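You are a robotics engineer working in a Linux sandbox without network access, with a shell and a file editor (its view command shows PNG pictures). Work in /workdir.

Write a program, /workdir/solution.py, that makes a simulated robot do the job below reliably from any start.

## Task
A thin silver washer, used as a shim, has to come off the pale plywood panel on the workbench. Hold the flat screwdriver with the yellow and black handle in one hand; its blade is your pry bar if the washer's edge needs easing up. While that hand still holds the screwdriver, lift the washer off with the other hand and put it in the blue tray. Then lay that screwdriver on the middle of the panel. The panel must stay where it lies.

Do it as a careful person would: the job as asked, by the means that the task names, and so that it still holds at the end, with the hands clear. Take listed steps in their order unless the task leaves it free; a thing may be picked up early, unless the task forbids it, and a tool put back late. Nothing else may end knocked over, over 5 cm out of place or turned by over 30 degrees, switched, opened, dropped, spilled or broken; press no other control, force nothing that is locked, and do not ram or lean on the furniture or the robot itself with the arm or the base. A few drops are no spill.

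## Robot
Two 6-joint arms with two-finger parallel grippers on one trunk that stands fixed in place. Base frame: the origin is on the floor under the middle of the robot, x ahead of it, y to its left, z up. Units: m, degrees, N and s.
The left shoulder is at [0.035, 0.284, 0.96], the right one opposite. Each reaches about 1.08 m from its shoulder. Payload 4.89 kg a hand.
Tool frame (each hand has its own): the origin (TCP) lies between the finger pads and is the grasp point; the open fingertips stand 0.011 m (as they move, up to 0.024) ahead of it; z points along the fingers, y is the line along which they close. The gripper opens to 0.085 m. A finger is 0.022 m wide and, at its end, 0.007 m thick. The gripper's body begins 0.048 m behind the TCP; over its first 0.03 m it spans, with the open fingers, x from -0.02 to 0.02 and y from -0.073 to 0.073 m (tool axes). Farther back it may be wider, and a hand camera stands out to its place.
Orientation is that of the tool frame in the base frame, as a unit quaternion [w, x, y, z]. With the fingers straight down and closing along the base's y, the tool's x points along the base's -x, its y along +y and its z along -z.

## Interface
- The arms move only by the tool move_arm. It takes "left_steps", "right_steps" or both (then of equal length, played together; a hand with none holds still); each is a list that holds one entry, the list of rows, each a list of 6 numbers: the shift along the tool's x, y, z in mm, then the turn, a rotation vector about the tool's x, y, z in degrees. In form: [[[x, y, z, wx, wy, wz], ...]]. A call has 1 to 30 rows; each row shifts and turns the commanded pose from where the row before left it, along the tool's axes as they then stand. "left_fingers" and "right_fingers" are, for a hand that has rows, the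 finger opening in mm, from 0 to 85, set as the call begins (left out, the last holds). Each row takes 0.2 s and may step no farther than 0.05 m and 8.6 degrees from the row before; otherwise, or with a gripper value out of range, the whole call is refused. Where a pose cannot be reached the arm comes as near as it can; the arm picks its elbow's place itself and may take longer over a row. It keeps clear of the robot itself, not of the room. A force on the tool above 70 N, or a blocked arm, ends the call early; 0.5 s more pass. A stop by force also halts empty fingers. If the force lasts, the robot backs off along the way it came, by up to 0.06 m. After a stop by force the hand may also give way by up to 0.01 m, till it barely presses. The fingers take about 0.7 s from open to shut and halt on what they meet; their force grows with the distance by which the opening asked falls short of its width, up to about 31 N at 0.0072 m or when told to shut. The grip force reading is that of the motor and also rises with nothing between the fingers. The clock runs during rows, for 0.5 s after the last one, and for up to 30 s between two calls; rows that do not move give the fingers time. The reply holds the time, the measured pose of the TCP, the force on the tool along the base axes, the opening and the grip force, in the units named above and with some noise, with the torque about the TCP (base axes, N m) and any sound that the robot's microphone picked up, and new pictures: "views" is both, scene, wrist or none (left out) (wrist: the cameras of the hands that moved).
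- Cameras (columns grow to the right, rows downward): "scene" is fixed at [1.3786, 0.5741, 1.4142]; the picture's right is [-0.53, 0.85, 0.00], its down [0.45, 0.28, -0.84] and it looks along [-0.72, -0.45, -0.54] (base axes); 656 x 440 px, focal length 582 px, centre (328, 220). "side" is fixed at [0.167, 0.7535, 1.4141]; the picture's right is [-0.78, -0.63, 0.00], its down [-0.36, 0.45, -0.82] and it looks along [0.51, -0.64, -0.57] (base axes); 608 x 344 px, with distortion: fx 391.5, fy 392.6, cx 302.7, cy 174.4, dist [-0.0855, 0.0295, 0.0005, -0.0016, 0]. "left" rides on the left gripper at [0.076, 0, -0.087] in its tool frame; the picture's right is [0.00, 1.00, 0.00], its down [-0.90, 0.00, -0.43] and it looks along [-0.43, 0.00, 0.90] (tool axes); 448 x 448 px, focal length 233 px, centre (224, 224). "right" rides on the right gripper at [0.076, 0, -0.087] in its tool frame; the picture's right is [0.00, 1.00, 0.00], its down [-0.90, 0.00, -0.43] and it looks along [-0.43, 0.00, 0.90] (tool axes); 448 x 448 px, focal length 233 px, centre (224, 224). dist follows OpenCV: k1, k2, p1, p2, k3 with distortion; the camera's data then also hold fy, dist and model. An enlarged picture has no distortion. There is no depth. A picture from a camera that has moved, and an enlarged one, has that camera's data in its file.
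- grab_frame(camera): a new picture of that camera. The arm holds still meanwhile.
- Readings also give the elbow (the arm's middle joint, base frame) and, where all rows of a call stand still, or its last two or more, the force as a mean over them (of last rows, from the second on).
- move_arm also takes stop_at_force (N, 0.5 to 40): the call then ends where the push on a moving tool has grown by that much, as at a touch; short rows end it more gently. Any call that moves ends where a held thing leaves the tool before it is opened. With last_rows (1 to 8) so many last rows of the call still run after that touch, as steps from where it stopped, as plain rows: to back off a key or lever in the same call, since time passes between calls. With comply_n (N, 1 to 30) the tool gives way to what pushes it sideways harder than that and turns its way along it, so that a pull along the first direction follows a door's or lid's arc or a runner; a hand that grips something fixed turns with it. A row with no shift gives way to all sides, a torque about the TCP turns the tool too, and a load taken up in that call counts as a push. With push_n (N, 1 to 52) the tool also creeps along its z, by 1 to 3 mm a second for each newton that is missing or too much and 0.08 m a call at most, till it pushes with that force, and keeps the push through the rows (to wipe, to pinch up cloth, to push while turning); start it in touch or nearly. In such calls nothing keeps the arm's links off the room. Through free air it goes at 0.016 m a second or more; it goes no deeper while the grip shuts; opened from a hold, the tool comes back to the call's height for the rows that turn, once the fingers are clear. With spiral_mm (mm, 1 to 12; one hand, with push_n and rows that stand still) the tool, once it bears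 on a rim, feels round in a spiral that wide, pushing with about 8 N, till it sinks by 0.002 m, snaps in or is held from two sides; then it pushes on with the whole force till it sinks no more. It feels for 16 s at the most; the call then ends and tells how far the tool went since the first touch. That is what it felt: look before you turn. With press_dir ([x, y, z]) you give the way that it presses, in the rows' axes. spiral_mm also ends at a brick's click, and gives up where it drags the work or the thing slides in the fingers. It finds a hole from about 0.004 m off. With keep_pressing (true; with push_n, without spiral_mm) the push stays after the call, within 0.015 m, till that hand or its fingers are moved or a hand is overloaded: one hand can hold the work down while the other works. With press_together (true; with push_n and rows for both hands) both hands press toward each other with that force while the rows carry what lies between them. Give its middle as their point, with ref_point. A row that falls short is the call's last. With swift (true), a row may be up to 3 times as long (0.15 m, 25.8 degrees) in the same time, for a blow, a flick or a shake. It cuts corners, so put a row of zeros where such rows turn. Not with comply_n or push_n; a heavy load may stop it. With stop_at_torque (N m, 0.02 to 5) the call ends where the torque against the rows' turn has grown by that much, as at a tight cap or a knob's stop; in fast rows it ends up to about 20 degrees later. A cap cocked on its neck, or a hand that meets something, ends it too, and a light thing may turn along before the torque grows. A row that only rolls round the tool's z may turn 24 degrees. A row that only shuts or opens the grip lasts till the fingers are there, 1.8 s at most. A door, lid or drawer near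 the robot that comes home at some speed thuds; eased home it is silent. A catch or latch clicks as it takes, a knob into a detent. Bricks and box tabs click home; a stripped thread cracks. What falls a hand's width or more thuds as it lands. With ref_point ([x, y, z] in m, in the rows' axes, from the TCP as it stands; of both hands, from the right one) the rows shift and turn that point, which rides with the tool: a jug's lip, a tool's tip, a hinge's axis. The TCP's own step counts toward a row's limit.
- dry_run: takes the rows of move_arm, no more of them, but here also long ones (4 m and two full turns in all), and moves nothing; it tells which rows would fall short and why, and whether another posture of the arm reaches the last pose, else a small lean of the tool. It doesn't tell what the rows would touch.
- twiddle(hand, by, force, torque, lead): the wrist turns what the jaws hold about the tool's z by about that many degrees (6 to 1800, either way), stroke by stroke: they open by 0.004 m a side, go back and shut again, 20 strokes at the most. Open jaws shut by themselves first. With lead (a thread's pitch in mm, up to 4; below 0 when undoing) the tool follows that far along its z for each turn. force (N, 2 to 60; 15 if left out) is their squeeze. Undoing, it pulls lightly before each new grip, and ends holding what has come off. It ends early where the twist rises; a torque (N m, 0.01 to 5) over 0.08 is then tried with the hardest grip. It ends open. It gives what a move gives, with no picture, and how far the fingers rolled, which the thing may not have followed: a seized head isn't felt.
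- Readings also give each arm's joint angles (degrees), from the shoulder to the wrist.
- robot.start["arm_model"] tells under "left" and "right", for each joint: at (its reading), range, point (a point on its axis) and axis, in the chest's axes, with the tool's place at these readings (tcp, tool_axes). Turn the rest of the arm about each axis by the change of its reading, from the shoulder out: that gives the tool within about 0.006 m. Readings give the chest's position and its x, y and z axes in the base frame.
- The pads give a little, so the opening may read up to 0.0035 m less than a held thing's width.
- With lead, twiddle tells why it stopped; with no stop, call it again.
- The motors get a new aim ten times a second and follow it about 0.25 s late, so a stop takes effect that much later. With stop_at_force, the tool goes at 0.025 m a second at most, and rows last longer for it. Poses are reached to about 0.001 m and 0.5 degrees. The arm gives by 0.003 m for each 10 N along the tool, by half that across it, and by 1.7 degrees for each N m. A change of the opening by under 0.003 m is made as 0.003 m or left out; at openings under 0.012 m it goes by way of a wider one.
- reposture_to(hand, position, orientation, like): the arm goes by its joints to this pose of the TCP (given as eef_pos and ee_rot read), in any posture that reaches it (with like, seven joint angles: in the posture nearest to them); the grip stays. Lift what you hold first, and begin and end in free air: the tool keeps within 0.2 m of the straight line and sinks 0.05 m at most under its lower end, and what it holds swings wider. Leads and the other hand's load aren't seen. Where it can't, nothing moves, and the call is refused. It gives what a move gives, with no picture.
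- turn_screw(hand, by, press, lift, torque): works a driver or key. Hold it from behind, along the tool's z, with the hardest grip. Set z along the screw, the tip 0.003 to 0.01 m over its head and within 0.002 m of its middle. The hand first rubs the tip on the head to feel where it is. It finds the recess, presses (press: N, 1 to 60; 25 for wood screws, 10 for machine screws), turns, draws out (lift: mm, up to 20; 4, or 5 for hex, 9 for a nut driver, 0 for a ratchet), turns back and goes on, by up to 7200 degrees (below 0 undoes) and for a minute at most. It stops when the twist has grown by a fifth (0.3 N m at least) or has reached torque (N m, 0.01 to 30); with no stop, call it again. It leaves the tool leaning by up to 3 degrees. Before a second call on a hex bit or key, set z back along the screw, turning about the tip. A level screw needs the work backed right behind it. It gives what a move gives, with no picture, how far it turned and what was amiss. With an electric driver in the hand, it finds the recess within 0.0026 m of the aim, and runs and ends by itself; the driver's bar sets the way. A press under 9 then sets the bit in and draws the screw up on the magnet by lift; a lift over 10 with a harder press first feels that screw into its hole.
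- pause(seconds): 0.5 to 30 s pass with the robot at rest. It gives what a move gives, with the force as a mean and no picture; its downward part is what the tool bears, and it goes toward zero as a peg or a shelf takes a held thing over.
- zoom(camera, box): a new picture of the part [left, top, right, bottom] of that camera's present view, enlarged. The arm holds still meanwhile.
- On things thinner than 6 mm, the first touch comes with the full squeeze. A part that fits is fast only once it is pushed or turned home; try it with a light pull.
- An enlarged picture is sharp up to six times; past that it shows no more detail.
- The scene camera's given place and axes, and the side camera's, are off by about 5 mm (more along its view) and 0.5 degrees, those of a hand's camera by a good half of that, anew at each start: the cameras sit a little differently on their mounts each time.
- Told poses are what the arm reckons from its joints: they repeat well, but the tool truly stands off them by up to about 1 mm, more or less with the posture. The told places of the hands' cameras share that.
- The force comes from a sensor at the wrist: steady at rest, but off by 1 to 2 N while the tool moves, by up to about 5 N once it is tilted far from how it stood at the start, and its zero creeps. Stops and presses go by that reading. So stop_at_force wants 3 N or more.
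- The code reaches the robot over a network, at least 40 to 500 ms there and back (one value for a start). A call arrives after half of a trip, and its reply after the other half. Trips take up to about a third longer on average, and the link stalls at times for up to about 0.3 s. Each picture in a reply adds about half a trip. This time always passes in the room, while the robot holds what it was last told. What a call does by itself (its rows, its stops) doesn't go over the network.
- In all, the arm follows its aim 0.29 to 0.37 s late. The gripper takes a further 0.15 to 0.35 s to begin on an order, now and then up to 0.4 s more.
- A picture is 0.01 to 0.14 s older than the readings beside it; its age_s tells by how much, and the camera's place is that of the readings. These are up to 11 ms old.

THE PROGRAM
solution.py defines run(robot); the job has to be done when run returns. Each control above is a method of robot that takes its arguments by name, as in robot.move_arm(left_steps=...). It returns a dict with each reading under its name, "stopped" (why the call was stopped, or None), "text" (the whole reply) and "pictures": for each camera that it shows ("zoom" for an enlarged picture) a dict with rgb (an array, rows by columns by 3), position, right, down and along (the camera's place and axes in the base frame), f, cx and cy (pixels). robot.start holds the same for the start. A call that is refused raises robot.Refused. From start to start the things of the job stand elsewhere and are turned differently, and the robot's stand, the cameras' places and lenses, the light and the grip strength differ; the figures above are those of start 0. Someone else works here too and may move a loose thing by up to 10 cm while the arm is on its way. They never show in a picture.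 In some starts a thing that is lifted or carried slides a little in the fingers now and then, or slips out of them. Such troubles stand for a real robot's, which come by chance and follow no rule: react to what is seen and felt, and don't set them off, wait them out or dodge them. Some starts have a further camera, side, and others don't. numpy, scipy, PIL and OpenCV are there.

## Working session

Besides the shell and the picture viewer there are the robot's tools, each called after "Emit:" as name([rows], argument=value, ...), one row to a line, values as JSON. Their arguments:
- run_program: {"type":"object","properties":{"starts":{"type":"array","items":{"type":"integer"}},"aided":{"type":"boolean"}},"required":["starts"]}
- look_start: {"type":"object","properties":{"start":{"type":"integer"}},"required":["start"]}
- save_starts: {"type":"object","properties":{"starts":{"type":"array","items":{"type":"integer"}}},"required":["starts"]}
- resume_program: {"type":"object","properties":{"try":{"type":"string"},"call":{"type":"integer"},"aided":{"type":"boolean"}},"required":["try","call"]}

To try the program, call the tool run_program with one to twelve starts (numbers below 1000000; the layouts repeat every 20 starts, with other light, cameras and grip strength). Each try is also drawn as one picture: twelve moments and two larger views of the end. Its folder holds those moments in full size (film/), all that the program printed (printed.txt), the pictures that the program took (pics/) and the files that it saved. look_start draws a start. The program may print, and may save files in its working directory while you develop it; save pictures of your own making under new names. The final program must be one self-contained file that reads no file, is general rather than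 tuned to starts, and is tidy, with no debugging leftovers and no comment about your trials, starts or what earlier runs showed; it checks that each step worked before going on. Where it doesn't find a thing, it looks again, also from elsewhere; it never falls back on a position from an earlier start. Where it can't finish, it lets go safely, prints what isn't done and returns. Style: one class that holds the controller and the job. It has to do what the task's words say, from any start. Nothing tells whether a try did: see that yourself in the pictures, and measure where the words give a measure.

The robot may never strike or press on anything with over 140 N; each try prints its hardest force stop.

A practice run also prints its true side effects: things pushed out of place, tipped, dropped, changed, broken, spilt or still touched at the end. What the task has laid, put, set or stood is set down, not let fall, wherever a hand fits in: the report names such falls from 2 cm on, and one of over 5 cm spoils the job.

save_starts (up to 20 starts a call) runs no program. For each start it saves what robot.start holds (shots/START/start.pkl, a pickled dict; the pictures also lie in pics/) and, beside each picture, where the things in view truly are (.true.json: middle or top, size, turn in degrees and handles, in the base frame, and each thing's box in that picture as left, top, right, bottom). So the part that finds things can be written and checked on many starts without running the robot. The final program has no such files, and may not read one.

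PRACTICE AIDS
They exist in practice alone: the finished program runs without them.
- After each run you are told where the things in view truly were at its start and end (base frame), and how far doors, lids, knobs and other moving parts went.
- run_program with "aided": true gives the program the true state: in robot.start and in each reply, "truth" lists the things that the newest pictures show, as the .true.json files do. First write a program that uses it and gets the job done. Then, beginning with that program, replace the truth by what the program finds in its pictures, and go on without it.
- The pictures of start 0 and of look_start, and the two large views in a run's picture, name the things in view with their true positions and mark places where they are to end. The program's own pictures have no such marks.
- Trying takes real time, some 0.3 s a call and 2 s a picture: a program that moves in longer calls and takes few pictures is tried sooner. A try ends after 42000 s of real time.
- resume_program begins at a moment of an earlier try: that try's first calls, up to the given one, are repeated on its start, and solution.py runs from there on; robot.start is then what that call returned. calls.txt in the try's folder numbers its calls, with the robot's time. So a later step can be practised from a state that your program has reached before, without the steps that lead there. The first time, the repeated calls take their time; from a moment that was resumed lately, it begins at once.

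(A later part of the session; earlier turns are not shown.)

```bash
cd /workdir && wc -l core.py hooks.py && cat core.py
```

```text
  739 core.py
   33 hooks.py
  772 total
"""Move a washer from a plywood panel into a blue tray, then lay a screwdriver on the panel.

The left hand holds the screwdriver while the right hand pinches the washer by its rim.
Things are found in top-down views made from the pictures; heights are settled by touch.
Lengths are in metres and angles in degrees. A hand at yaw 0 closes along the base's y.
"""
from collections import namedtuple

import cv2
import numpy as np
from scipy.spatial.transform import Rotation

Spot = namedtuple("Spot", "xy yaw score")
Pose = namedtuple("Pose", "xy yaw lean")

DRIVER_HAND, WASHER_HAND = HANDS = ("left", "right")
ATTEMPTS = 20

# The gripper.
FINGERS_DOWN = Rotation.from_quat([0, 1, 0, 0])
WIDE_OPEN = 0.085
OPENINGS = (0.0, 0.024, 0.036, 0.045, 0.060, WIDE_OPEN)
TIP_AHEAD = (0.0236, 0.0238, 0.0228, 0.0217, 0.0186, 0.0106)
FINGER_HALF_WIDTH, FINGER_THICKNESS, PAD_LENGTH = 0.011, 0.007, 0.037
STILL = np.zeros(6)

# Farther than this from its arm's first axis, a hand has to lean outward to get to the bench.
# At this lean, the lowest edge of the fingertips lies straight under the TCP.
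UPRIGHT_REACH, REACHING_LEAN = 0.905, 24.0

# The opening asked for in a grip, and what it reads while the thing is held.
# The washer is squeezed only lightly, so that it does not flip out from between the pads.
GRIP_OPENING = {DRIVER_HAND: 0.0, WASHER_HAND: 0.021}
HELD_OPENING = {DRIVER_HAND: (0.021, 0.040), WASHER_HAND: (0.0222, 0.027)}

# The things.
HALF_SIZE = {"panel": (0.265, 0.155), "tray": (0.065, 0.050)}
PANEL_THICKNESS, TRAY_HEIGHT, TRAY_FLOOR = 0.011, 0.026, 0.002
WASHER_RADIUS, WASHER_THICKNESS = 0.012, 0.0025
HANDLE_LENGTH, HANDLE_WIDTH, HANDLE_BEHIND_MIDDLE = 0.107, 0.033, 0.060

# How they look from above, as patches along their length: (cue, weight, from, to, half width).
# With a sixth number only a rim of that width counts.
HANDLE_SHAPE = (
    ("yellow", 0.2, -0.105, -0.092, 0.012),
    ("dark", 0.3, -0.087, -0.026, 0.013),
    ("yellow", 0.2, -0.021, -0.002, 0.011),
    ("foreign", -0.3, -0.122, 0.014, 0.031, 0.009),
)
SHAPES = {
    "handle": HANDLE_SHAPE,
    "screwdriver": HANDLE_SHAPE + (
        ("thin", 0.3, 0.008, 0.100, 0.0025),
        ("thin", -0.2, 0.008, 0.115, 0.016, 0.007),
        ("yellow", -0.4, 0.012, 0.100, 0.012),
    ),
    "tray": (
        ("blue", 0.5, -0.063, 0.063, 0.048, 0.015),
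        ("blue", -0.5, -0.080, 0.080, 0.065, 0.013),
    ),
    "panel": (
        ("pale", 0.5, -0.263, 0.263, 0.153, 0.014),
        ("pale", -0.5, -0.281, 0.281, 0.171, 0.014),
    ),
}
OUTLINE_HEIGHT = {"screwdriver": 0.024, "tray": TRAY_HEIGHT, "panel": PANEL_THICKNESS,
                  "washer": WASHER_THICKNESS / 2}
GOOD_SCORE = {"screwdriver": 0.6, "tray": 0.4, "panel": 0.55, "washer": 5.0}

# The space in front of the robot that is searched.
WORK_AREA_MIDDLE, WORK_AREA_HALF = (0.72, 0.10), (0.33, 0.80)


class WasherJob:
    """The controller and the job."""

    def __init__(self, robot):
        self.robot = robot
        self.state = robot.start
        self.fixed_cameras = [camera for camera in robot.start["pictures"] if camera not in HANDS]
        self.mount_error = {hand: np.zeros(3) for hand in HANDS}
        self.mount_quality = {hand: 0.0 for hand in HANDS}
        self.gripping = {hand: False for hand in HANDS}
        self.lean = {hand: 0.0 for hand in HANDS}
        self.bench = None
        self.bench_felt = False
        self.places = {}
        self.blade_yaw_in_hand = 0.0

    # ------------------------------------------------------------------ geometry

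    @staticmethod
    def heading(yaw):
        return np.array([np.cos(np.radians(yaw)), np.sin(np.radians(yaw))])

    @staticmethod
    def about_z(yaw):
        return Rotation.from_euler("z", yaw, degrees=True)

    @staticmethod
    def tip_ahead(opening):
        """How far the fingertips stand ahead of the TCP at an opening."""
        return float(np.interp(opening, OPENINGS, TIP_AHEAD))

    def tip_below(self, opening, lean):
        """How far the lowest edge of the fingertips lies below the TCP."""
        return self.heading(lean) @ (self.tip_ahead(opening), FINGER_HALF_WIDTH)

    def depth_inside(self, name, xy):
        """How far a point lies inside the outline of the panel or the tray; negative outside."""
        if name not in self.places:
            return -1.0
        spot, half = self.places[name], HALF_SIZE[name]
        offset = np.asarray(xy) - spot.xy
        return min(half[0] - abs(offset @ self.heading(spot.yaw)),
                   half[1] - abs(offset @ self.heading(spot.yaw + 90)))

    def level(self, xy):
        """Height of the surface under a point: the panel, the tray's floor or wall, or the bench."""
        if self.depth_inside("panel", xy) > 0:
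            return self.bench + PANEL_THICKNESS
        depth = self.depth_inside("tray", xy)
        if depth > 0:
            return self.bench + (TRAY_FLOOR if depth > 0.005 else TRAY_HEIGHT)
        return self.bench

    # ------------------------------------------------------------------ arms

    def arm_base(self, hand):
        """Where the arm's first axis stands, seen from above."""
        start = self.robot.start
        point = np.array(start["arm_model"][hand]["point"][0])
        return (start["chest position"] + point @ np.array(start["chest axes"]))[:2]

    def position(self, hand):
        return np.array(self.state[f"{hand}_eef_pos"])

    def rotation(self, hand):
        w, x, y, z = self.state[f"{hand}_ee_rot"]
        return Rotation.from_quat([x, y, z, w])

    def yaw(self, hand):
        x, y, _ = self.rotation(hand).apply([0, 1, 0])
        return np.degrees(np.arctan2(-x, y))

    def opening(self, hand):
        return self.state[f"{hand}_grip_width"]

    def holds(self, hand):
        """Whether the gripping fingers stand at the width of that hand's thing."""
        low, high = HELD_OPENING[hand]
        return self.gripping[hand] and low < self.opening(hand) < high

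    def met_something(self):
        """Whether a force or a blocked arm ended the last call."""
        return bool(self.state["stopped"]) and "left the tool" not in self.state["stopped"]

    def play(self, hand, rows, fingers=None, **options):
        """One call of the arm; after a stop, gripping fingers get time to settle before they are read."""
        options[f"{hand}_steps"] = [[[float(value) for value in row] for row in rows]]
        if fingers is not None:
            options[f"{hand}_fingers"] = 1000 * fingers
            self.gripping[hand] = False
        self.state = self.robot.move_arm(**options)
        if self.state["stopped"] and self.gripping[hand]:
            reading = f"{hand}_grip_width"
            self.state[reading] = self.robot.pause(seconds=0.5)[reading]

    def rows_up(self, hand, height, step):
        """Rows that shift the hand straight up, or down for a negative height."""
        count = int(np.ceil(abs(height) / step))
        return [[*self.rotation(hand).inv().apply([0, 0, 1000 * height / count]), 0, 0, 0]] * count

    def rows_to(self, hand, point, yaw, lean, step):
        """Rows of a straight move; the hand turns by way of yaw 0, well inside the wrist's range."""
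        start, turn, start_yaw = self.position(hand), self.rotation(hand), self.yaw(hand)
        start_lean = self.about_z(-start_yaw) * turn
        end_lean = Rotation.from_euler("y", -lean, degrees=True) * FINGERS_DOWN
        leaning = (start_lean.inv() * end_lean).as_rotvec()
        angle = np.hypot(yaw - start_yaw, np.degrees(np.linalg.norm(leaning)))
        count = int(np.ceil(max(np.linalg.norm(point - start) / step, angle / 7, 1)))
        rows = []
        for share in np.arange(1, count + 1) / count:
            goal = (self.about_z(start_yaw + share * (yaw - start_yaw)) * start_lean
                    * Rotation.from_rotvec(share * leaning))
            rows.append([*turn.inv().apply((point - start) / count * 1000),
                         *(turn.inv() * goal).as_rotvec(degrees=True)])
            turn = goal
        return rows

    def move(self, hand, xy, z, yaw=None, lean=None, fingers=None, step=0.03, look=False):
        """Move the TCP in a straight line; the move ends early where a held thing is lost."""
        point = np.array([*xy, z])
        yaw = self.yaw(hand) if yaw is None else yaw
        self.lean[hand] = self.lean[hand] if lean is None else lean
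        loaded = self.holds(hand) and fingers is None
        for _ in range(8):
            rows = self.rows_to(hand, point, yaw, self.lean[hand], step)
            last = len(rows) <= 28
            if last and (look or fingers is not None):
                rows += [STILL] * 2
            self.play(hand, rows[:30], fingers, views="wrist" if look and last else "none")
            if loaded and not self.holds(hand):
                return None
            if last and np.linalg.norm(self.position(hand) - point) < 0.004:
                return self.view(hand, self.state["pictures"][hand]) if look else None
            if self.met_something():
                break
        raise RuntimeError(f"the {hand} hand did not get to {point.round(3)}: {self.state['stopped']}")

    def rise(self, hand, z, **options):
        """Go straight up to at least this height."""
        here = self.position(hand)
        return self.move(hand, here[:2], max(z, here[2]), **options)

    def set_fingers(self, hand, opening):
        self.play(hand, [STILL] * 5, opening)

    def grip(self, hand):
        self.set_fingers(hand, GRIP_OPENING[hand])
        self.gripping[hand] = True

    def feel_down(self, hand, lowest, force=4.0):
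        """Sink slowly until something is touched, at most to a height; the TCP's height there."""
        loaded = self.holds(hand)
        for _ in range(6):
            drop = self.position(hand)[2] - lowest
            if drop < 0.0015 or self.holds(hand) != loaded:
                break
            self.play(hand, self.rows_up(hand, -drop, 0.002)[:30], stop_at_force=force)
            if self.met_something():
                break
        return self.position(hand)[2]

    # ------------------------------------------------------------------ cameras

    @staticmethod
    def project(view, points):
        """Picture columns and rows of base-frame points; points out of sight land outside."""
        offset = points - view["position"]
        depth = np.maximum(offset @ view["along"], 1e-3)
        a = np.clip(offset @ view["right"] / depth, -1.5, 1.5)
        b = np.clip(offset @ view["down"] / depth, -1.5, 1.5)
        if view.get("dist") is not None:
            k1, k2, p1, p2, k3 = view["dist"]
            r = a * a + b * b
            gain = 1 + r * (k1 + r * (k2 + r * k3))
            a, b = (a * gain + 2 * p1 * a * b + p2 * (r + 2 * a * a),
                    b * gain + 2 * p2 * a * b + p1 * (r + 2 * b * b))
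        return (view["cx"] - 0.5 + view["f"] * a,
                view["cy"] - 0.5 + view.get("fy", view["f"]) * b)

    def calibrate(self, hand, picture):
        """Find how far a hand camera sits off its told place, from the outline of the fingertips."""
        inner, tip = self.opening(hand) / 2, self.tip_ahead(self.opening(hand))
        x, outer = FINGER_HALF_WIDTH, inner + FINGER_THICKNESS
        outline = np.array([(x, outer, tip - 0.008), (x, outer, tip), (x, inner, tip),
                            (-x, inner, tip), (-x, inner, tip - 0.015)])
        shares = np.linspace(0.15, 0.85, 6)[:, None]
        tcp, turn = self.position(hand), self.rotation(hand)
        points, normals = [], []
        for side in (1, -1):
            corners = tcp + turn.apply(outline * (1, side, 1))
            for start, end in zip(corners, corners[1:]):
                du, dv = np.diff(self.project(picture, np.array([start, end])))[:, 0]
                points.append(start + shares * (end - start))
                normals += [side * np.array([-dv, du]) / np.hypot(du, dv)] * len(shares)
        points, normals = np.vstack(points), 1.5 * np.array(normals)
        across, deep = np.arange(-20, 21) * 0.0005, np.arange(-8, 9) * 0.00125
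        errors = np.stack(np.meshgrid(across, across, deep), -1).reshape(-1, 3)
        errors = errors @ np.array([picture["right"], picture["down"], picture["along"]])
        u, v = self.project(picture, points - errors[:, None])
        red = np.log(picture["rgb"][..., 0].astype(np.float32) + 20)
        outside, inside = (cv2.remap(red, np.float32(u + sign * normals[:, 0]),
                                     np.float32(v + sign * normals[:, 1]), cv2.INTER_LINEAR)
                           for sign in (1, -1))
        scores = np.tanh((outside - inside) / 0.6).mean(1)
        if scores.max() > max(0.5, self.mount_quality[hand]):
            self.mount_quality[hand] = scores.max()
            self.mount_error[hand] = turn.inv().apply(errors[scores.argmax()])

    def view(self, camera, picture):
        """A picture with its camera's place corrected and the hand's own parts masked out."""
        view = dict(picture, free=np.full(picture["rgb"].shape[:2], 255, np.uint8))
        if camera not in HANDS:
            return view
        if self.opening(camera) > WIDE_OPEN - 0.003:
            self.calibrate(camera, picture)
        tcp, turn = self.position(camera), self.rotation(camera)
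        view["position"] = picture["position"] + turn.apply(self.mount_error[camera])
        inner, tip = self.opening(camera) / 2, self.tip_ahead(self.opening(camera))
        root = tip - PAD_LENGTH
        parts = (
            (0.012, ((inner - 0.001, tip + 0.001), (inner + 0.009, tip + 0.001),
                     (inner + 0.016, tip - 0.02), (inner + 0.018, root), (inner - 0.001, root))),
            (0.020, ((inner, root), (inner + 0.025, root), (0.070, -0.060), (0.070, -0.075),
                     (0.005, -0.075))),
            (0.020, ((0.0, -0.055), (0.040, -0.055), (0.040, -0.075), (0.0, -0.075))),
        )
        for half_width, profile in parts:
            for side in (1, -1):
                corners = [(x, side * y, z) for x in (-half_width, half_width) for y, z in profile]
                pixels = np.column_stack(self.project(view, tcp + turn.apply(corners)))
                cv2.fillConvexPoly(view["free"], cv2.convexHull(np.int32(pixels.round())), 0)
        return view

    def look(self, camera):
        self.state = {**self.state, **self.robot.grab_frame(camera=camera)}
        return self.view(camera, self.state["pictures"][camera])

    def top_down(self, view, height, middle, half, cell):
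        """The picture laid on a level plane: its colours, where it shows, and each cell's x and y."""
        xs, ys = (middle[i] + cell * np.arange(-round(half[i] / cell), round(half[i] / cell) + 1)
                  for i in (0, 1))
        grid = np.dstack([*np.meshgrid(xs, ys, indexing="ij"), np.full((len(xs), len(ys)), height)])
        u, v = (np.float32(pixels) for pixels in self.project(view, grid))
< truncated lines 321-439 >
...e, half)
        if lies_on_things and spot.score > GOOD_SCORE[name] / 2 and self.level_under(name, spot) != level:
            spot = self.best_fit(name, view, self.level_under(name, spot), spot.xy, (0.025, 0.025))
        if spot.score < GOOD_SCORE[name]:
            return None
        self.places[name] = spot
        return spot

    def handle_of(self, screwdriver):
        return screwdriver.xy - HANDLE_BEHIND_MIDDLE * self.heading(screwdriver.yaw)

    def level_under(self, name, spot):
        return self.level(self.handle_of(spot) if name == "screwdriver" else spot.xy)

    def scan(self, name, view):
        """Look for a thing wherever it may be; the washer is sought off the panel only once handled."""
        if name != "washer":
            return self.find(name, view)
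        panel = self.places["panel"]
        half = HALF_SIZE["panel"] @ np.abs([self.heading(panel.yaw), self.heading(panel.yaw + 90)])
        spot = self.find(name, view, panel.xy, half)
        if spot is None and name in self.places:
            spot = self.find(name, view, self.places[name].xy, (0.2, 0.2))
        return spot

    def lookout(self, hand, xy):
        """A view of a place from high up, with the hand drawn back and leaning toward it."""
        base = self.arm_base(hand)
        offset = xy - (0.10, 0.0) - base
        offset *= min(1.0, 0.78 / np.linalg.norm(offset))
        if self.position(hand)[2] < self.bench + 0.10:
            self.rise(hand, self.bench + 0.12)
        return self.move(hand, base + offset, self.bench + 0.35, yaw=0.0, lean=10.0,
                         fingers=None if self.holds(hand) else WIDE_OPEN, look=True)

    def search(self, name, hand):
        """Look for a thing from one place after another, and last with the fixed cameras."""
        known = self.places.get(name) or (self.places["panel"] if name == "washer" else None)
        middle = known.xy if known else np.array([WORK_AREA_MIDDLE[0], self.arm_base(hand)[1] / 2])
        for shift in ((0, 0), (0.10, 0), (0, 0.2), (0, -0.2)):
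            view = self.lookout(hand, middle + shift)
            if view and self.scan(name, view):
                return
        if not any(self.scan(name, self.look(camera)) for camera in self.fixed_cameras):
            raise RuntimeError(f"the {name} was not found")

    # ------------------------------------------------------------------ gripping and setting down

    def grasp_pose(self, name, hand):
        """Where the hand goes down on a thing; it leans if the washer is beyond its upright reach."""
        spot = self.places[name]
        if name == "screwdriver":
            yaw = self.yaw(hand) + (spot.yaw - self.yaw(hand) + 90) % 180 - 90
            return Pose(self.handle_of(spot), yaw - 180 * np.sign(yaw) * (abs(yaw) > 120), 0.0)
        x, y = spot.xy - self.arm_base(hand)
        outward = np.degrees(np.arctan2(y, x))
        if np.hypot(x, y) > UPRIGHT_REACH - 0.01 * (self.lean[hand] == REACHING_LEAN):
            return Pose(spot.xy, outward, REACHING_LEAN)

        def merit(pose):
            """Room between the fingers and the edges of panel and tray, less a little for going aside."""
            xy, yaw, _ = pose
            corners = [xy + x * self.heading(yaw) + y * self.heading(yaw + 90)
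                       for x in (-FINGER_HALF_WIDTH, FINGER_HALF_WIDTH) for y in (-0.03, -0.012, 0.012, 0.03)]
            room = min(self.depth_inside(thing, corner) * np.sign(self.depth_inside(thing, spot.xy))
                       for thing in HALF_SIZE for corner in corners)
            return min(room, 0.007) - 0.3 * np.linalg.norm(xy - spot.xy) - 1e-5 * abs(yaw - outward)

        return max((Pose(spot.xy + aside * self.heading(yaw), yaw, 0.0) for yaw in range(-90, 91, 5)
                    for aside in (-0.006, -0.003, 0.0, 0.003, 0.006)), key=merit)

    def close_in(self, name, hand, opening, clearance):
        """Bring the fingers just over a thing, looking at it on the way; False if it is lost to sight."""
        def go(height, **options):
            level = self.level_under(name, self.places[name])
            return self.move(hand, pose.xy, level + height, pose.yaw, pose.lean, **options)

        low = clearance + self.tip_ahead(opening)
        pose = self.grasp_pose(name, hand)
        for height, fingers, half, tolerance in ((0.11, WIDE_OPEN, 0.13, 0.02), (low, opening, 0.03, 0.008)):
            for _ in range(4):
                view = go(height, fingers=fingers, look=True)
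                if not self.find(name, view, self.places[name].xy, (half, half)):
                    return False
                before, pose = pose, self.grasp_pose(name, hand)
                if np.linalg.norm(pose.xy - before.xy) < tolerance and abs(pose.yaw - before.yaw) < 15:
                    break
            else:
                return False
        go(low - 0.004)
        return True

    def touch_down(self, name, hand, opening):
        """Sink the fingertips onto the surface beside a thing; False if they meet something else."""
        level = self.level_under(name, self.places[name])
        tip = self.tip_below(opening, self.lean[hand])
        error = self.feel_down(hand, level + tip - 0.025) - tip - level
        if not -0.022 < error < (0.014 if self.bench_felt else 0.02):
            return False
        if not self.bench_felt or name == "washer":
            self.bench += error
            self.bench_felt = True
        return True

    def set_down(self, hand):
        """Lower a held thing until it rests, let go of it and lift the hand off."""
        self.feel_down(hand, self.bench + 0.012)
        self.release(hand)

    def release(self, hand):
        self.set_fingers(hand, self.opening(hand) + 0.014)
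        self.rise(hand, self.position(hand)[2] + 0.04, step=0.015)

    # ------------------------------------------------------------------ the job

    def survey(self):
        """Find the bench's height and the panel, the tray and the screwdriver."""
        views = [self.view(camera, picture) for camera, picture in self.state["pictures"].items()]
        self.bench = self.bench_height(views)
        for name, hand in (("screwdriver", DRIVER_HAND), ("panel", WASHER_HAND), ("tray", WASHER_HAND)):
            spot = max((self.best_fit(name, view, self.bench, WORK_AREA_MIDDLE, WORK_AREA_HALF)
                        for view in views), key=lambda fit: fit.score)
            if spot.score > GOOD_SCORE[name]:
                self.places[name] = spot
            else:
                self.search(name, hand)
        near_views = [view for camera, view in zip(self.robot.start["pictures"], views) if camera in HANDS]
        near_views.append(self.lookout(DRIVER_HAND, self.places["screwdriver"].xy))
        near_views.append(self.lookout(WASHER_HAND, self.places["panel"].xy - (0.0, 0.05)))
        self.bench = self.bench_height(near_views)
        self.scan("panel", near_views[-1])
        self.scan("screwdriver", near_views[-2])

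    def pick_screwdriver(self):
        hand, opening = DRIVER_HAND, 0.050
        if not (self.close_in("screwdriver", hand, opening, clearance=0.046)
                and self.touch_down("screwdriver", hand, opening)):
            return False
        grip_height = self.position(hand)[2] + 0.005
        self.rise(hand, grip_height)
        self.grip(hand)
        if self.holds(hand):
            self.rise(hand, self.carry_height(), step=0.01)
        self.blade_yaw_in_hand = 180.0 * round((self.places["screwdriver"].yaw - self.yaw(hand)) / 180)
        return self.holds(hand)

    def carry_height(self):
        """Height of the TCP that keeps the carried screwdriver low, yet clear of the panel."""
        return self.bench + PANEL_THICKNESS + 0.052

    def blade_direction(self):
        """Along the panel and away from the holding arm."""
        return self.places["panel"].yaw % 180 - 180

    def carry_screwdriver(self, grip_xy):
        """Carry the screwdriver to a place and turn it there to lie along the panel."""
        hand = DRIVER_HAND
        yaw = (self.blade_direction() - self.blade_yaw_in_hand + 180) % 360 - 180
        for goal_yaw in (self.yaw(hand), yaw):
            if self.holds(hand):
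                self.move(hand, grip_xy, self.carry_height(), goal_yaw, step=0.015)

    def lost_from(self, hand, name):
        """Note that a thing has left the fingers here, and open them."""
        here = self.position(hand)
        if self.gripping[hand]:
            self.places[name] = self.places[name]._replace(xy=here[:2])
            if name == "screwdriver":
                yaw = self.yaw(hand) + self.blade_yaw_in_hand
                self.places[name] = Spot(here[:2] + HANDLE_BEHIND_MIDDLE * self.heading(yaw), yaw, 0.0)
            self.release(hand)

    def hold_screwdriver(self, wait_beside_panel=True):
        """Make sure that the screwdriver is in hand, picking it up wherever it lies."""
        hand = DRIVER_HAND
        for attempt in range(ATTEMPTS):
            if self.holds(hand):
                return
            if attempt or self.gripping[hand]:
                self.lost_from(hand, "screwdriver")
                self.search("screwdriver", hand)
            if self.pick_screwdriver() and wait_beside_panel:
                self.carry_screwdriver(self.places["panel"].xy + (-0.03, HALF_SIZE["panel"][0] + 0.25))
        if not self.holds(hand):
            raise RuntimeError("the screwdriver could not be gripped")

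    def pinch_washer(self):
        """Pinch the washer by its rim and lift it; closing fingertips reach farther and so hug the panel."""
        hand, opening = WASHER_HAND, 0.042
        if not (self.close_in("washer", hand, opening, clearance=0.018)
                and self.touch_down("washer", hand, opening)):
            return False
        self.grip(hand)
        if self.met_something() or not all(map(self.holds, HANDS)):
            return False
        self.play(hand, self.rows_up(hand, 0.008, 0.002), stop_at_force=15)
        if self.met_something() or not all(map(self.holds, HANDS)):
            return False
        self.rise(hand, self.over_tray(), step=0.01)
        return self.holds(hand)

    def over_tray(self):
        return self.bench + TRAY_HEIGHT + 0.012 + self.tip_ahead(2 * WASHER_RADIUS)

    def put_in_tray(self):
        """Set the washer on the tray's floor; the wrist keeps back from whatever stands behind."""
        hand, back = WASHER_HAND, (0.012, 0.0)
        lean = max(self.lean[hand], 8.0)
        floor = self.bench + TRAY_FLOOR + self.tip_below(2 * WASHER_RADIUS, lean)
        for _ in range(ATTEMPTS):
            self.hold_screwdriver()
            if not self.holds(hand):
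                return
            aim = self.places["tray"].xy
            view = self.move(hand, aim - back, self.over_tray(), 0.0, lean, look=True)
            if not self.holds(hand):
                return
            if not (self.find("tray", view, aim, (0.15, 0.15))
                    or any(self.scan("tray", self.look(camera)) for camera in self.fixed_cameras)):
                self.set_down(hand)
                self.search("tray", hand)
            elif np.linalg.norm(self.places["tray"].xy - aim) < 0.01:
                on_floor = self.feel_down(hand, floor - 0.01) < floor + 0.008
                if not self.holds(hand):
                    return
                if on_floor and self.holds(DRIVER_HAND):
                    self.places["washer"] = self.places["washer"]._replace(xy=self.position(hand)[:2])
                    self.release(hand)
                    return
                self.rise(hand, self.over_tray(), step=0.01)
        raise RuntimeError("the tray's floor could not be reached")

    def washer_in_tray(self):
        """Look for the washer, first from just above where it was left; True if it lies in the tray."""
        hand = WASHER_HAND
        self.lost_from(hand, "washer")
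        if "washer" in self.places:
            xy = self.position(hand)[:2]
            view = self.rise(hand, self.bench + 0.13, lean=max(self.lean[hand], 8.0),
                             fingers=WIDE_OPEN, look=True)
            self.find("tray", view, self.places["tray"].xy, (0.03, 0.03))
            found = self.find("washer", view, xy, (0.08, 0.08))
        else:
            view = self.look(hand)
            self.scan("tray", view)
            found = self.scan("washer", view)
        if not found:
            self.search("washer", hand)
        return self.depth_inside("tray", self.places["washer"].xy) > 0.008

    def move_washer(self):
        for _ in range(ATTEMPTS):
            if self.washer_in_tray():
                return
            self.hold_screwdriver()
            if self.pinch_washer():
                self.put_in_tray()
        if not self.washer_in_tray():
            raise RuntimeError("the washer could not be brought into the tray")

    def lay_screwdriver(self):
        hand = DRIVER_HAND
        self.scan("panel", self.lookout(WASHER_HAND, self.places["panel"].xy - (0.0, 0.05)))
        middle = self.places["panel"].xy
        self.move(WASHER_HAND, middle - (0.18, 0.35), self.bench + 0.35, yaw=0.0)
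        grip_xy = middle - HANDLE_BEHIND_MIDDLE * self.heading(self.blade_direction())
        for _ in range(ATTEMPTS):
            self.hold_screwdriver(wait_beside_panel=False)
            self.carry_screwdriver(grip_xy)
            if not self.holds(hand):
                continue
            self.set_down(hand)
            view = self.rise(hand, self.bench + 0.14, fingers=WIDE_OPEN, look=True)
            if not self.find("screwdriver", view, middle, (0.12, 0.12)):
                self.search("screwdriver", hand)
            if np.linalg.norm(self.places["screwdriver"].xy - middle) < 0.015:
                return
        raise RuntimeError("the screwdriver could not be brought to the middle of the panel")

    def clear_hands(self):
        """Set down whatever is still held and lift both hands well off the bench."""
        for hand in HANDS:
            try:
                if self.gripping[hand]:
                    self.set_down(hand)
                self.rise(hand, self.bench + 0.20)
            except (RuntimeError, self.robot.Refused) as problem:
                print(f"The {hand} hand could not be cleared: {problem}")

    def run(self):
        steps = [("find the things", self.survey),
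                 ("pick up the screwdriver", self.hold_screwdriver),
                 ("put the washer in the tray", self.move_washer),
                 ("lay the screwdriver on the middle of the panel", self.lay_screwdriver)]
        try:
            while steps:
                steps[0][1]()
                print(f"Done: {steps.pop(0)[0]}")
        except (RuntimeError, self.robot.Refused) as problem:
            print(f"Stopped: {problem}. Not done: {'; '.join(name for name, _ in steps)}")
        self.clear_hands()


def run(robot):
    WasherJob(robot).run()
```

```bash
cd /workdir && cat hooks.py && cat brief.py && ls runs | tail -30
```

```text
# ---------------- development hooks
import builtins as _b
_LOG = []
def _log(*a):
    _LOG.append(' '.join(str(x) for x in a)); open('log.txt', 'a').write(_LOG[-1] + '\n')
_TRUTH = {}
def _note(st):
    for t in st.get("truth") or []:
        if t["name"] == "parts tray" and t["centre"][1] > 0.1: continue
        _TRUTH[t["name"]] = t
_NAMES = {"screwdriver": "flat screwdriver", "tray": "parts tray", "panel": "plywood back blank", "washer": "washer"}
_play, _fit, _look, _bh = WasherJob.play, WasherJob.best_fit, WasherJob.look, WasherJob.bench_height
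def play(self, hand, rows, fingers=None, **o):
    _play(self, hand, rows, fingers, **o); t = self.state; _note(t)
    extra = [l for l in t["text"].split("\n") if not l.startswith(("time", "left_", "right_", "chest", "left joints", "right joints", "truth"))]
    _log(f"{t['time']:6.1f} {hand:5} n={len(rows):2} f={fingers} {t[hand+'_eef_pos']} yaw={self.yaw(hand):.0f} roll={np.degrees(self.rotation(hand).apply([0, 1, 0])[2]):.2f} lean={self.lean[hand]:.0f} F={t[hand+'_ft_force']} wL={t['left_grip_width']} wR={t['right_grip_width']} {'TOUCH' if 'stop_at_force' in o else ''} {(t['stopped'] or '')[:110]} {str(extra)[:300] if extra and not t['stopped'] else ''}")
def look(self, camera):
    v = _look(self, camera); _note(self.state); _log("   look", camera); return v
def fit(self, name, view, level, middle, half):
    s = _fit(self, name, view, level, middle, half); t = _TRUTH.get(_NAMES[name]); e = ""
    if t:
        m = 360 if name == "screwdriver" else 180
        e = f"err {((s.xy - t['centre'][:2]) * 1000).round(1)} dyaw {(s.yaw - t['yaw'] - (90 if name == 'panel' else 0) + m / 2) % m - m / 2:.1f} truth {t['centre']} tilt {t['tilt']}"
    _log(f"      fit {name} camz={view['position'][2]:.3f} lev={level:.4f} half={half[0]:.2f} {s.xy.round(4)} yaw={s.yaw:.1f} score={s.score:.2f} {e}")
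    return s
def bh(self, views):
    z = _bh(self, views); _log("      bench", round(z, 4), {h: ((self.mount_error[h] * 1000).round(1).tolist(), round(float(self.mount_quality[h]), 2)) for h in HANDS}); return z
WasherJob.play, WasherJob.best_fit, WasherJob.look, WasherJob.bench_height = play, fit, look, bh
def run(robot):
    _TRUTH.clear(); _LOG.clear(); _note(robot.start)
    j = WasherJob(robot); j.run(); _log("bench", j.bench); print("lost", sum("left the tool" in l and " right " in l[:14] for l in _LOG), sum("left the tool" in l and " left " in l[:14] for l in _LOG), "pinches", sum("f=0.021 " in l for l in _LOG), "picks", sum("f=0.0 " in l for l in _LOG))
import sys, glob, re
for d in sorted(glob.glob(sys.argv[1]), key=lambda x: int(x.split('start')[1])):
    L = open(d + '/log.txt').read().split('\n'); out = []
    for i, l in enumerate(L):
        if 'f=0.021 ' in l:
            fit = [x for x in L[:i] if 'fit washer' in x][-1]
            err = re.search(r'err (\[[^\]]*\])', fit)
            out.append(f"{re.search(r'roll=(\S+)', L[i-1]).group(1)}/L{re.search(r'lean=(\S+)', l).group(1)}/{re.search(r'wR=(\S+)', l).group(1)[4:]}>{re.search(r'wR=(\S+)', L[i+1]).group(1)[4:]}" + (err.group(1) if err else ''))
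    print(d.split('_')[1], ' '.join(out))
016_start201
016_start221
016_start241
016_start41
016_start61
016_start81
017_start1
017_start101
017_start121
017_start141
017_start161
017_start181
017_start241
017_start41
017_start61
017_start81
018_start1
018_start101
018_start141
018_start161
018_start181
018_start41
018_start61
018_start81
019_start1
019_start161
019_start41
019_start61
019_start7
019_start81
```

```bash
cd /workdir && sed -n 318,442p core.py
```

```text
        return rgb, cv2.remap(view["free"], u, v, cv2.INTER_NEAREST) > 0, grid[..., :2]

    # ------------------------------------------------------------------ finding things

    @staticmethod
    def local_mean(values, seen, sigma):
        weight = np.float32(seen)
        return (cv2.GaussianBlur(values * weight, (0, 0), sigma)
                / (cv2.GaussianBlur(weight, (0, 0), sigma) + 1e-4))

    def bench_height(self, views):
        """The bench's height, from the level plane on which the views agree best."""
        def agreement(height):
            details = []
            for view in views:
                rgb, seen, _ = self.top_down(view, height, WORK_AREA_MIDDLE, WORK_AREA_HALF, 0.006)
                shade = np.log(rgb[..., 1] + 20)
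                detail = self.local_mean(shade, seen, 1) - self.local_mean(shade, seen, 4)
                details.append(np.tanh(detail / 0.08) * seen)
            return sum((a * b).sum() for i, a in enumerate(details) for b in details[:i])

        rough = max(np.arange(0.55, 0.96, 0.015), key=agreement)
        return max(rough + np.arange(-0.012, 0.013, 0.002), key=agreement) - PANEL_THICKNESS / 2

    def cues(self, name, rgb, seen, cell):
        """The colour cues that a thing's shape is matched against, relative to the wood around."""
        red, green, blue = np.log(np.moveaxis(rgb, -1, 0) + 8)
        if name == "tray":
            return {"blue": np.clip((blue - red - 0.3) / 0.15, -1, 1)}
        if name == "panel":
            pale = np.maximum(green, np.median(green[seen]) - 0.3)
            return {"pale": np.tanh((pale - self.local_mean(pale, seen, 0.02 / cell)) / 0.06)}
        warmth = rgb[..., 0] - rgb[..., 2]
        wood = seen & (warmth >= np.median(warmth[seen]))
        tint = 2 * green - red - blue
        yellow = np.clip((tint - np.median(tint[wood]) - 0.12) / 0.2, 0, 1)
        dark = np.clip((np.median(red[wood]) - red - 0.3) / 0.35, 0, 1) * (1 - yellow)
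        around = cv2.medianBlur(np.uint8(rgb), 2 * int(0.011 / cell) + 1)
        thin = np.clip((np.abs(rgb - around).max(-1) - 8) / 20, 0, 1)
        return {"yellow": yellow, "dark": dark, "foreign": np.maximum(yellow, dark), "thin": thin}

    def stencils(self, name, yaw, cell):
        """One weight image for each cue of a thing's shape, turned by yaw."""
        reach = int(max(np.hypot(max(-part[2], part[3]), part[4]) for part in SHAPES[name]) / cell) + 1
        x, y = np.mgrid[-reach:reach + 1, -reach:reach + 1] * cell
        cos, sin = self.heading(yaw)
        along, across = x * cos + y * sin, np.abs(y * cos - x * sin)
        stencils = {}
        for cue, weight, start, end, half_width, *rim in SHAPES[name]:
            depth = np.minimum(np.minimum(along - start, end - along), half_width - across)
            if rim:
                depth = np.minimum(depth, rim[0] - depth)
            patch = np.clip(depth / cell + 0.5, 0, 1)
            stencils[cue] = stencils.get(cue, 0) + np.float32(weight * patch / patch.sum())
        return stencils

    def match(self, name, view, height, middle, half, cell, yaws, count=1):
        """The best few fits of a shape that lie well apart, within half of the given middle."""
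        margin = len(next(iter(self.stencils(name, 0, cell).values()))) // 2
        rgb, seen, grid = self.top_down(view, height, middle, np.add(half, margin * cell), cell)
        if not seen.any():
            return []
        cues = {cue: np.float32(image * seen) for cue, image in self.cues(name, rgb, seen, cell).items()}
        scores = np.array([sum(cv2.matchTemplate(cues[cue], stencil, cv2.TM_CCORR)
                               for cue, stencil in self.stencils(name, yaw, cell).items())
                           for yaw in yaws])
        grid = grid[margin:-margin, margin:-margin]
        spots = []
        for _ in range(count):
            turn, row, column = np.unravel_index(scores.argmax(), scores.shape)
            spots.append(Spot(grid[row, column], float(yaws[turn]), float(scores.max())))
            scores[:, np.linalg.norm(grid - spots[-1].xy, axis=-1) < 0.05] = -1
        return spots

    def match_washer(self, view, height, middle, half):
        """The disc that best stands out from its surroundings all round, be it bright or dark."""
        cell, reach, sectors = 0.001, 21, 12
        rgb, seen, grid = self.top_down(view, height, middle, np.add(half, reach * cell), cell)
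        lab = cv2.cvtColor(rgb / 255, cv2.COLOR_RGB2Lab) * np.float32((1, 1.5, 1.5))
        x, y = np.mgrid[-reach:reach + 1, -reach:reach + 1] * cell
        beyond_rim = np.hypot(x, y) - WASHER_RADIUS
        sector = np.floor(np.arctan2(y, x) / (2 * np.pi) * sectors + 0.5) % sectors
        steps, clutter = [], []
        for index in range(sectors):
            zones = [np.float32((sector == index) & (beyond_rim >= low) & (beyond_rim < high))
                     for low, high in ((-0.0045, -0.0005), (0.001, 0.0045), (0.005, 0.009))]
            ring, near, far = (cv2.filter2D(lab, -1, zone / zone.sum()) for zone in zones)
            shown = cv2.filter2D(np.float32(~seen), -1, zones[0] + zones[1]) < 0.5
            steps.append(np.linalg.norm(ring - near, axis=-1) * shown)
            clutter.append(np.linalg.norm(near - far, axis=-1) * shown)
        scores = np.sort(steps, axis=0)[1:4].mean(0) - np.median(clutter, axis=0)
        scores = cv2.GaussianBlur(scores, (0, 0), 1)[reach:-reach, reach:-reach]
        _, score, _, (column, row) = cv2.minMaxLoc(scores)
        return Spot(grid[row + reach, column + reach], 0.0, score)

    def best_fit(self, name, view, level, middle, half):
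        """The likeliest place in one view of a thing that lies on a level, good or not."""
        height = level + OUTLINE_HEIGHT[name]
        if name == "washer":
            return self.match_washer(view, height, middle, half)
        if name == "screwdriver":
            cell, step = 0.004, 6
            rough = self.match("handle", view, height, middle, half, cell, np.arange(0, 360, step), 3)
            rough += [Spot(spot.xy - HANDLE_LENGTH * self.heading(spot.yaw), spot.yaw + 180, spot.score)
                      for spot in rough]
        else:
            cell, step = (0.008, 3) if name == "panel" else (0.004, 6)
            rough = self.match(name, view, height, middle, half, cell, np.arange(0, 180, step))
        fine = [fit for spot in rough if spot.score > GOOD_SCORE[name] / 2
                for fit in self.match(name, view, height, spot.xy, (4 * cell, 4 * cell), cell / 3,
                                      spot.yaw + np.linspace(-1.5 * step, 1.5 * step, 19))]
        return max(fine, key=lambda spot: spot.score, default=Spot(np.array(middle), 0.0, 0.0))

    def find(self, name, view, middle=WORK_AREA_MIDDLE, half=WORK_AREA_HALF):
        """Look for a thing in one view; note and return its place, or return None."""
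        lies_on_things = name in ("washer", "screwdriver")
        level = self.level(middle) if lies_on_things else self.bench
        spot = self.best_fit(name, view, level, middle, half)
        if lies_on_things and spot.score > GOOD_SCORE[name] / 2 and self.level_under(name, spot) != level:
            spot = self.best_fit(name, view, self.level_under(name, spot), spot.xy, (0.025, 0.025))
        if spot.score < GOOD_SCORE[name]:
            return None
        self.places[name] = spot
        return spot
```

```bash
cd /workdir && python brief.py 'runs/019_*' && grep -n "fit washer\|right" runs/019_start7/log.txt | sed -n 1,45p | cut -c1-220
```

```text
start1 0.04/L24/09>47[-3.  -0.7] 0.03/L24/12>53[-1.5  0.1] -0.07/L24/39>09[-0.6 -0.2] 0.04/L24/76>17[-1.8 -0.7] -0.05/L24/12>53[-1.2  0.2] 0.03/L24/12>53[-1.4  0. ] -0.11/L24/8>24[-1.1 -0.3] 0.03/L24/39>39[-0.9 -0.2]
start7 0.02/L24/11>52[-3.  -1.7] -0.09/L24/09>48[-1.8 -0.9] 0.04/L24/31>09[-1.6 -0.3] 0.07/L24/09>48[-1.2 -1.3] -0.06/L24/09>52[-1.6 -0.3] -0.04/L24/16>52[-1.3 -0.8] -0.09/L24/11>52[-2.2  0. ] 0.14/L24/72>12[-2.   0.2] -0.04/L24/09>48[-2.3 -0.7] 0.04/L24/09>48[-2.3 -0.6] 0.10/L24/16>61[-1.7 -0.1] 0.03/L24/09>48[-1.8 -1.2] 0.01/L24/31>11[-1.4 -0.6] -0.01/L24/85>28[-1.8 -0.6] 0.05/L24/2>63[-1.3 -1.5] -0.01/L24/72>12[-1.7 -0.9] 0.20/L24/11>52[-0.9 -0.7] 0.16/L24/09>52[-1.4 -0.8] -0.03/L24/09>48[-1.  -0.3] -0.11/L24/31>11[-1.6 -0.2]
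start41 -0.16/L24/39>39[ 0. -1.]
start61 -0.30/L24/42>42[-0.7 -0.3]
start81 0.02/L24/32>09[-1.  0.] 0.21/L24/36>12[-0.9  0.6] -0.01/L24/32>32[ 0.2 -0.2]
start161 -0.04/L24/31>11[0.8 0.1] 0.20/L24/31>31[-0.3  0.1]
1:      bench 0.7525 {'left': ([-0.3, -2.0, -2.9], 0.78), 'right': ([-0.5, 4.0, -0.2], 0.74)}
15:  10.9 right n=12 f=0.085 [0.7022, -0.0121, 1.1025] yaw=-0 roll=0.24 lean=10 F=[-0.4, -0.2, 0.3] wL=0.0851 wR=0.0851   
16:      bench 0.7485 {'left': ([0.3, -2.0, -4.0], 0.83), 'right': ([-0.0, 4.0, 0.0], 0.78)}
39:   look right
41:      fit washer camz=1.174 lev=0.7616 half=0.16 [ 0.85   -0.0547] yaw=0.0 score=16.04 err [-2.  -0.7] dyaw -83.0 truth [0.852, -0.054, 0.762] tilt 0
42:  56.7 right n=12 f=0.085 [0.8504, -0.0554, 0.872] yaw=25 roll=-0.15 lean=24 F=[-0.7, -0.3, 1.0] wL=0.0337 wR=0.0851   
43:      fit washer camz=0.920 lev=0.7616 half=0.13 [ 0.85   -0.0547] yaw=0.0 score=18.92 err [-2.  -0.7] dyaw -83.0 truth [0.852, -0.054, 0.762] tilt 0
44:  59.5 right n= 5 f=0.042 [0.8496, -0.0548, 0.8017] yaw=25 roll=0.15 lean=24 F=[-0.1, -0.1, 1.7] wL=0.0337 wR=0.0425   
45:      fit washer camz=0.850 lev=0.7616 half=0.03 [ 0.849  -0.0557] yaw=0.0 score=12.07 err [-3.  -1.7] dyaw -83.0 truth [0.852, -0.054, 0.762] tilt 0
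46:  60.8 right n= 1 f=None [0.8495, -0.0555, 0.7976] yaw=25 roll=-0.09 lean=24 F=[-0.3, -0.2, 1.2] wL=0.0337 wR=0.042   
47:  63.5 right n=19 f=None [0.8494, -0.0553, 0.7854] yaw=25 roll=0.02 lean=24 F=[0.2, 0.2, 2.3] wL=0.0337 wR=0.0425 TOUCH stopped in row 10 (right hand): the force on the tool changed by as much as was asked; the comman
48:  67.3 right n= 5 f=0.021 [0.8492, -0.0561, 0.787] yaw=25 roll=-0.33 lean=24 F=[-1.2, -1.3, 5.7] wL=0.0337 wR=0.0211   
49:  70.1 right n= 5 f=0.0351 [0.8492, -0.056, 0.7871] yaw=25 roll=-0.33 lean=24 F=[-0.1, -0.7, 1.4] wL=0.0337 wR=0.0352   
50:  71.6 right n= 3 f=None [0.8492, -0.0559, 0.8254] yaw=25 roll=-0.06 lean=24 F=[-0.3, -0.2, 0.4] wL=0.0337 wR=0.0352   
51:  74.0 right n= 4 f=0.085 [0.8495, -0.0557, 0.8798] yaw=25 roll=0.34 lean=24 F=[0.1, -0.1, 0.0] wL=0.0337 wR=0.0851   
53:      fit washer camz=0.928 lev=0.7608 half=0.08 [ 0.8562 -0.0529] yaw=0.0 score=22.07 err [-1.8 -0.9] dyaw -90.0 truth [0.858, -0.052, 0.762] tilt 0
54:  76.1 right n= 3 f=0.085 [0.8561, -0.0527, 0.8703] yaw=25 roll=-0.08 lean=24 F=[-0.6, -0.3, 1.2] wL=0.0337 wR=0.0851   
55:      fit washer camz=0.919 lev=0.7608 half=0.13 [ 0.8562 -0.0529] yaw=0.0 score=18.86 err [-1.8 -0.9] dyaw -90.0 truth [0.858, -0.052, 0.762] tilt 0
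56:  78.9 right n= 5 f=0.042 [0.8569, -0.0535, 0.8011] yaw=25 roll=0.15 lean=24 F=[0.1, -0.4, 1.6] wL=0.0337 wR=0.0425   
57:      fit washer camz=0.849 lev=0.7608 half=0.03 [ 0.8562 -0.0529] yaw=0.0 score=12.22 err [-1.8 -0.9] dyaw -90.0 truth [0.858, -0.052, 0.762] tilt 0
58:  80.3 right n= 1 f=None [0.856, -0.0533, 0.7972] yaw=25 roll=-0.17 lean=24 F=[0.0, -0.6, 1.2] wL=0.0337 wR=0.0425   
59:  82.7 right n=19 f=None [0.8556, -0.053, 0.7853] yaw=25 roll=-0.09 lean=24 F=[-0.4, -0.4, 2.1] wL=0.0337 wR=0.0425 TOUCH stopped in row 8 (right hand): the force on the tool changed by as much as was asked; the comma
60:  84.9 right n= 5 f=0.021 [0.8555, -0.0523, 0.7895] yaw=25 roll=-0.30 lean=24 F=[-1.1, -0.2, 2.3] wL=0.0337 wR=0.0209  stopped in row 2 (right hand): the held thing left the tool; the commanded pose is now the measure
61:  87.2 right n= 5 f=0.0349 [0.8555, -0.0523, 0.7896] yaw=25 roll=-0.30 lean=24 F=[-0.6, -0.5, 0.6] wL=0.0337 wR=0.0348   
62:  88.8 right n= 3 f=None [0.8554, -0.0523, 0.8291] yaw=25 roll=0.13 lean=24 F=[-0.1, -0.5, 0.5] wL=0.0337 wR=0.0348   
63:  91.2 right n= 4 f=0.085 [0.8556, -0.0521, 0.8799] yaw=25 roll=0.10 lean=24 F=[0.2, -0.5, 1.1] wL=0.0337 wR=0.0847   
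65:      fit washer camz=0.928 lev=0.7607 half=0.08 [ 0.8584 -0.0533] yaw=0.0 score=21.21 err [-1.6 -0.3] dyaw -89.0 truth [0.86, -0.053, 0.762] tilt 0
66:  93.1 right n= 3 f=0.085 [0.8584, -0.0533, 0.8706] yaw=25 roll=-0.15 lean=24 F=[-0.1, -0.1, 1.3] wL=0.0337 wR=0.0847   
67:      fit washer camz=0.919 lev=0.7607 half=0.13 [ 0.8584 -0.0543] yaw=0.0 score=18.64 err [-1.6 -1.3] dyaw -89.0 truth [0.86, -0.053, 0.762] tilt 0
68:  95.8 right n= 5 f=0.042 [0.8582, -0.0542, 0.8003] yaw=25 roll=0.07 lean=24 F=[-0.1, -0.4, 0.9] wL=0.0337 wR=0.042   
69:      fit washer camz=0.848 lev=0.7607 half=0.03 [ 0.8584 -0.0533] yaw=0.0 score=11.28 err [-1.6 -0.3] dyaw -89.0 truth [0.86, -0.053, 0.762] tilt 0
70:  97.2 right n= 1 f=None [0.8586, -0.0532, 0.7971] yaw=25 roll=0.07 lean=24 F=[-0.6, -0.1, 1.4] wL=0.0337 wR=0.042   
71:  99.8 right n=19 f=None [0.8587, -0.0534, 0.7852] yaw=25 roll=0.04 lean=24 F=[0.3, 0.2, 1.7] wL=0.0337 wR=0.042 TOUCH stopped in row 9 (right hand): the force on the tool changed by as much as was asked; the commande
72: 102.7 right n= 5 f=0.021 [0.8583, -0.0535, 0.7878] yaw=25 roll=-0.23 lean=24 F=[-0.9, -0.4, 5.3] wL=0.0337 wR=0.0231   
73: 104.0 right n= 4 f=None [0.8589, -0.0532, 0.7911] yaw=25 roll=-0.09 lean=24 F=[-0.2, 0.2, 1.1] wL=0.0337 wR=0.0209 TOUCH stopped in row 4 (right hand): the held thing left the tool; the commanded pose is now the meas
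74: 107.6 right n= 5 f=0.0349 [0.859, -0.0533, 0.7912] yaw=25 roll=-0.09 lean=24 F=[-0.2, 0.1, 0.9] wL=0.0337 wR=0.0348   
75: 109.1 right n= 3 f=None [0.8588, -0.0533, 0.8315] yaw=25 roll=-0.09 lean=24 F=[0.0, 0.0, 0.9] wL=0.0337 wR=0.0352   
76: 110.9 right n= 4 f=0.085 [0.859, -0.0535, 0.8794] yaw=25 roll=0.14 lean=24 F=[-0.1, -0.9, 0.7] wL=0.0337 wR=0.0847   
78:      fit washer camz=0.928 lev=0.7606 half=0.08 [ 0.8608 -0.0563] yaw=0.0 score=19.62 err [-1.2 -1.3] dyaw -89.0 truth [0.862, -0.055, 0.762] tilt 0
79: 112.9 right n= 3 f=0.085 [0.8603, -0.056, 0.8706] yaw=25 roll=0.14 lean=24 F=[0.0, -0.4, 1.0] wL=0.0337 wR=0.0847   
80:      fit washer camz=0.919 lev=0.7606 half=0.13 [ 0.8608 -0.0563] yaw=0.0 score=21.21 err [-1.2 -1.3] dyaw -89.0 truth [0.862, -0.055, 0.762] tilt 0
81: 116.5 right n= 5 f=0.042 [0.8618, -0.0562, 0.8002] yaw=24 roll=-0.30 lean=24 F=[-0.1, -0.4, 1.2] wL=0.0337 wR=0.042   
82:      fit washer camz=0.848 lev=0.7606 half=0.03 [ 0.8608 -0.0563] yaw=0.0 score=12.02 err [-1.2 -1.3] dyaw -89.0 truth [0.862, -0.055, 0.762] tilt 0
83: 117.9 right n= 1 f=None [0.8606, -0.0569, 0.7968] yaw=25 roll=0.31 lean=24 F=[-0.4, 0.0, 1.5] wL=0.0337 wR=0.042   
84: 120.5 right n=19 f=None [0.8605, -0.0566, 0.7853] yaw=25 roll=0.07 lean=24 F=[-0.2, -0.1, 2.1] wL=0.0337 wR=0.042 TOUCH stopped in row 9 (right hand): the force on the tool changed by as much as was asked; the comman
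```

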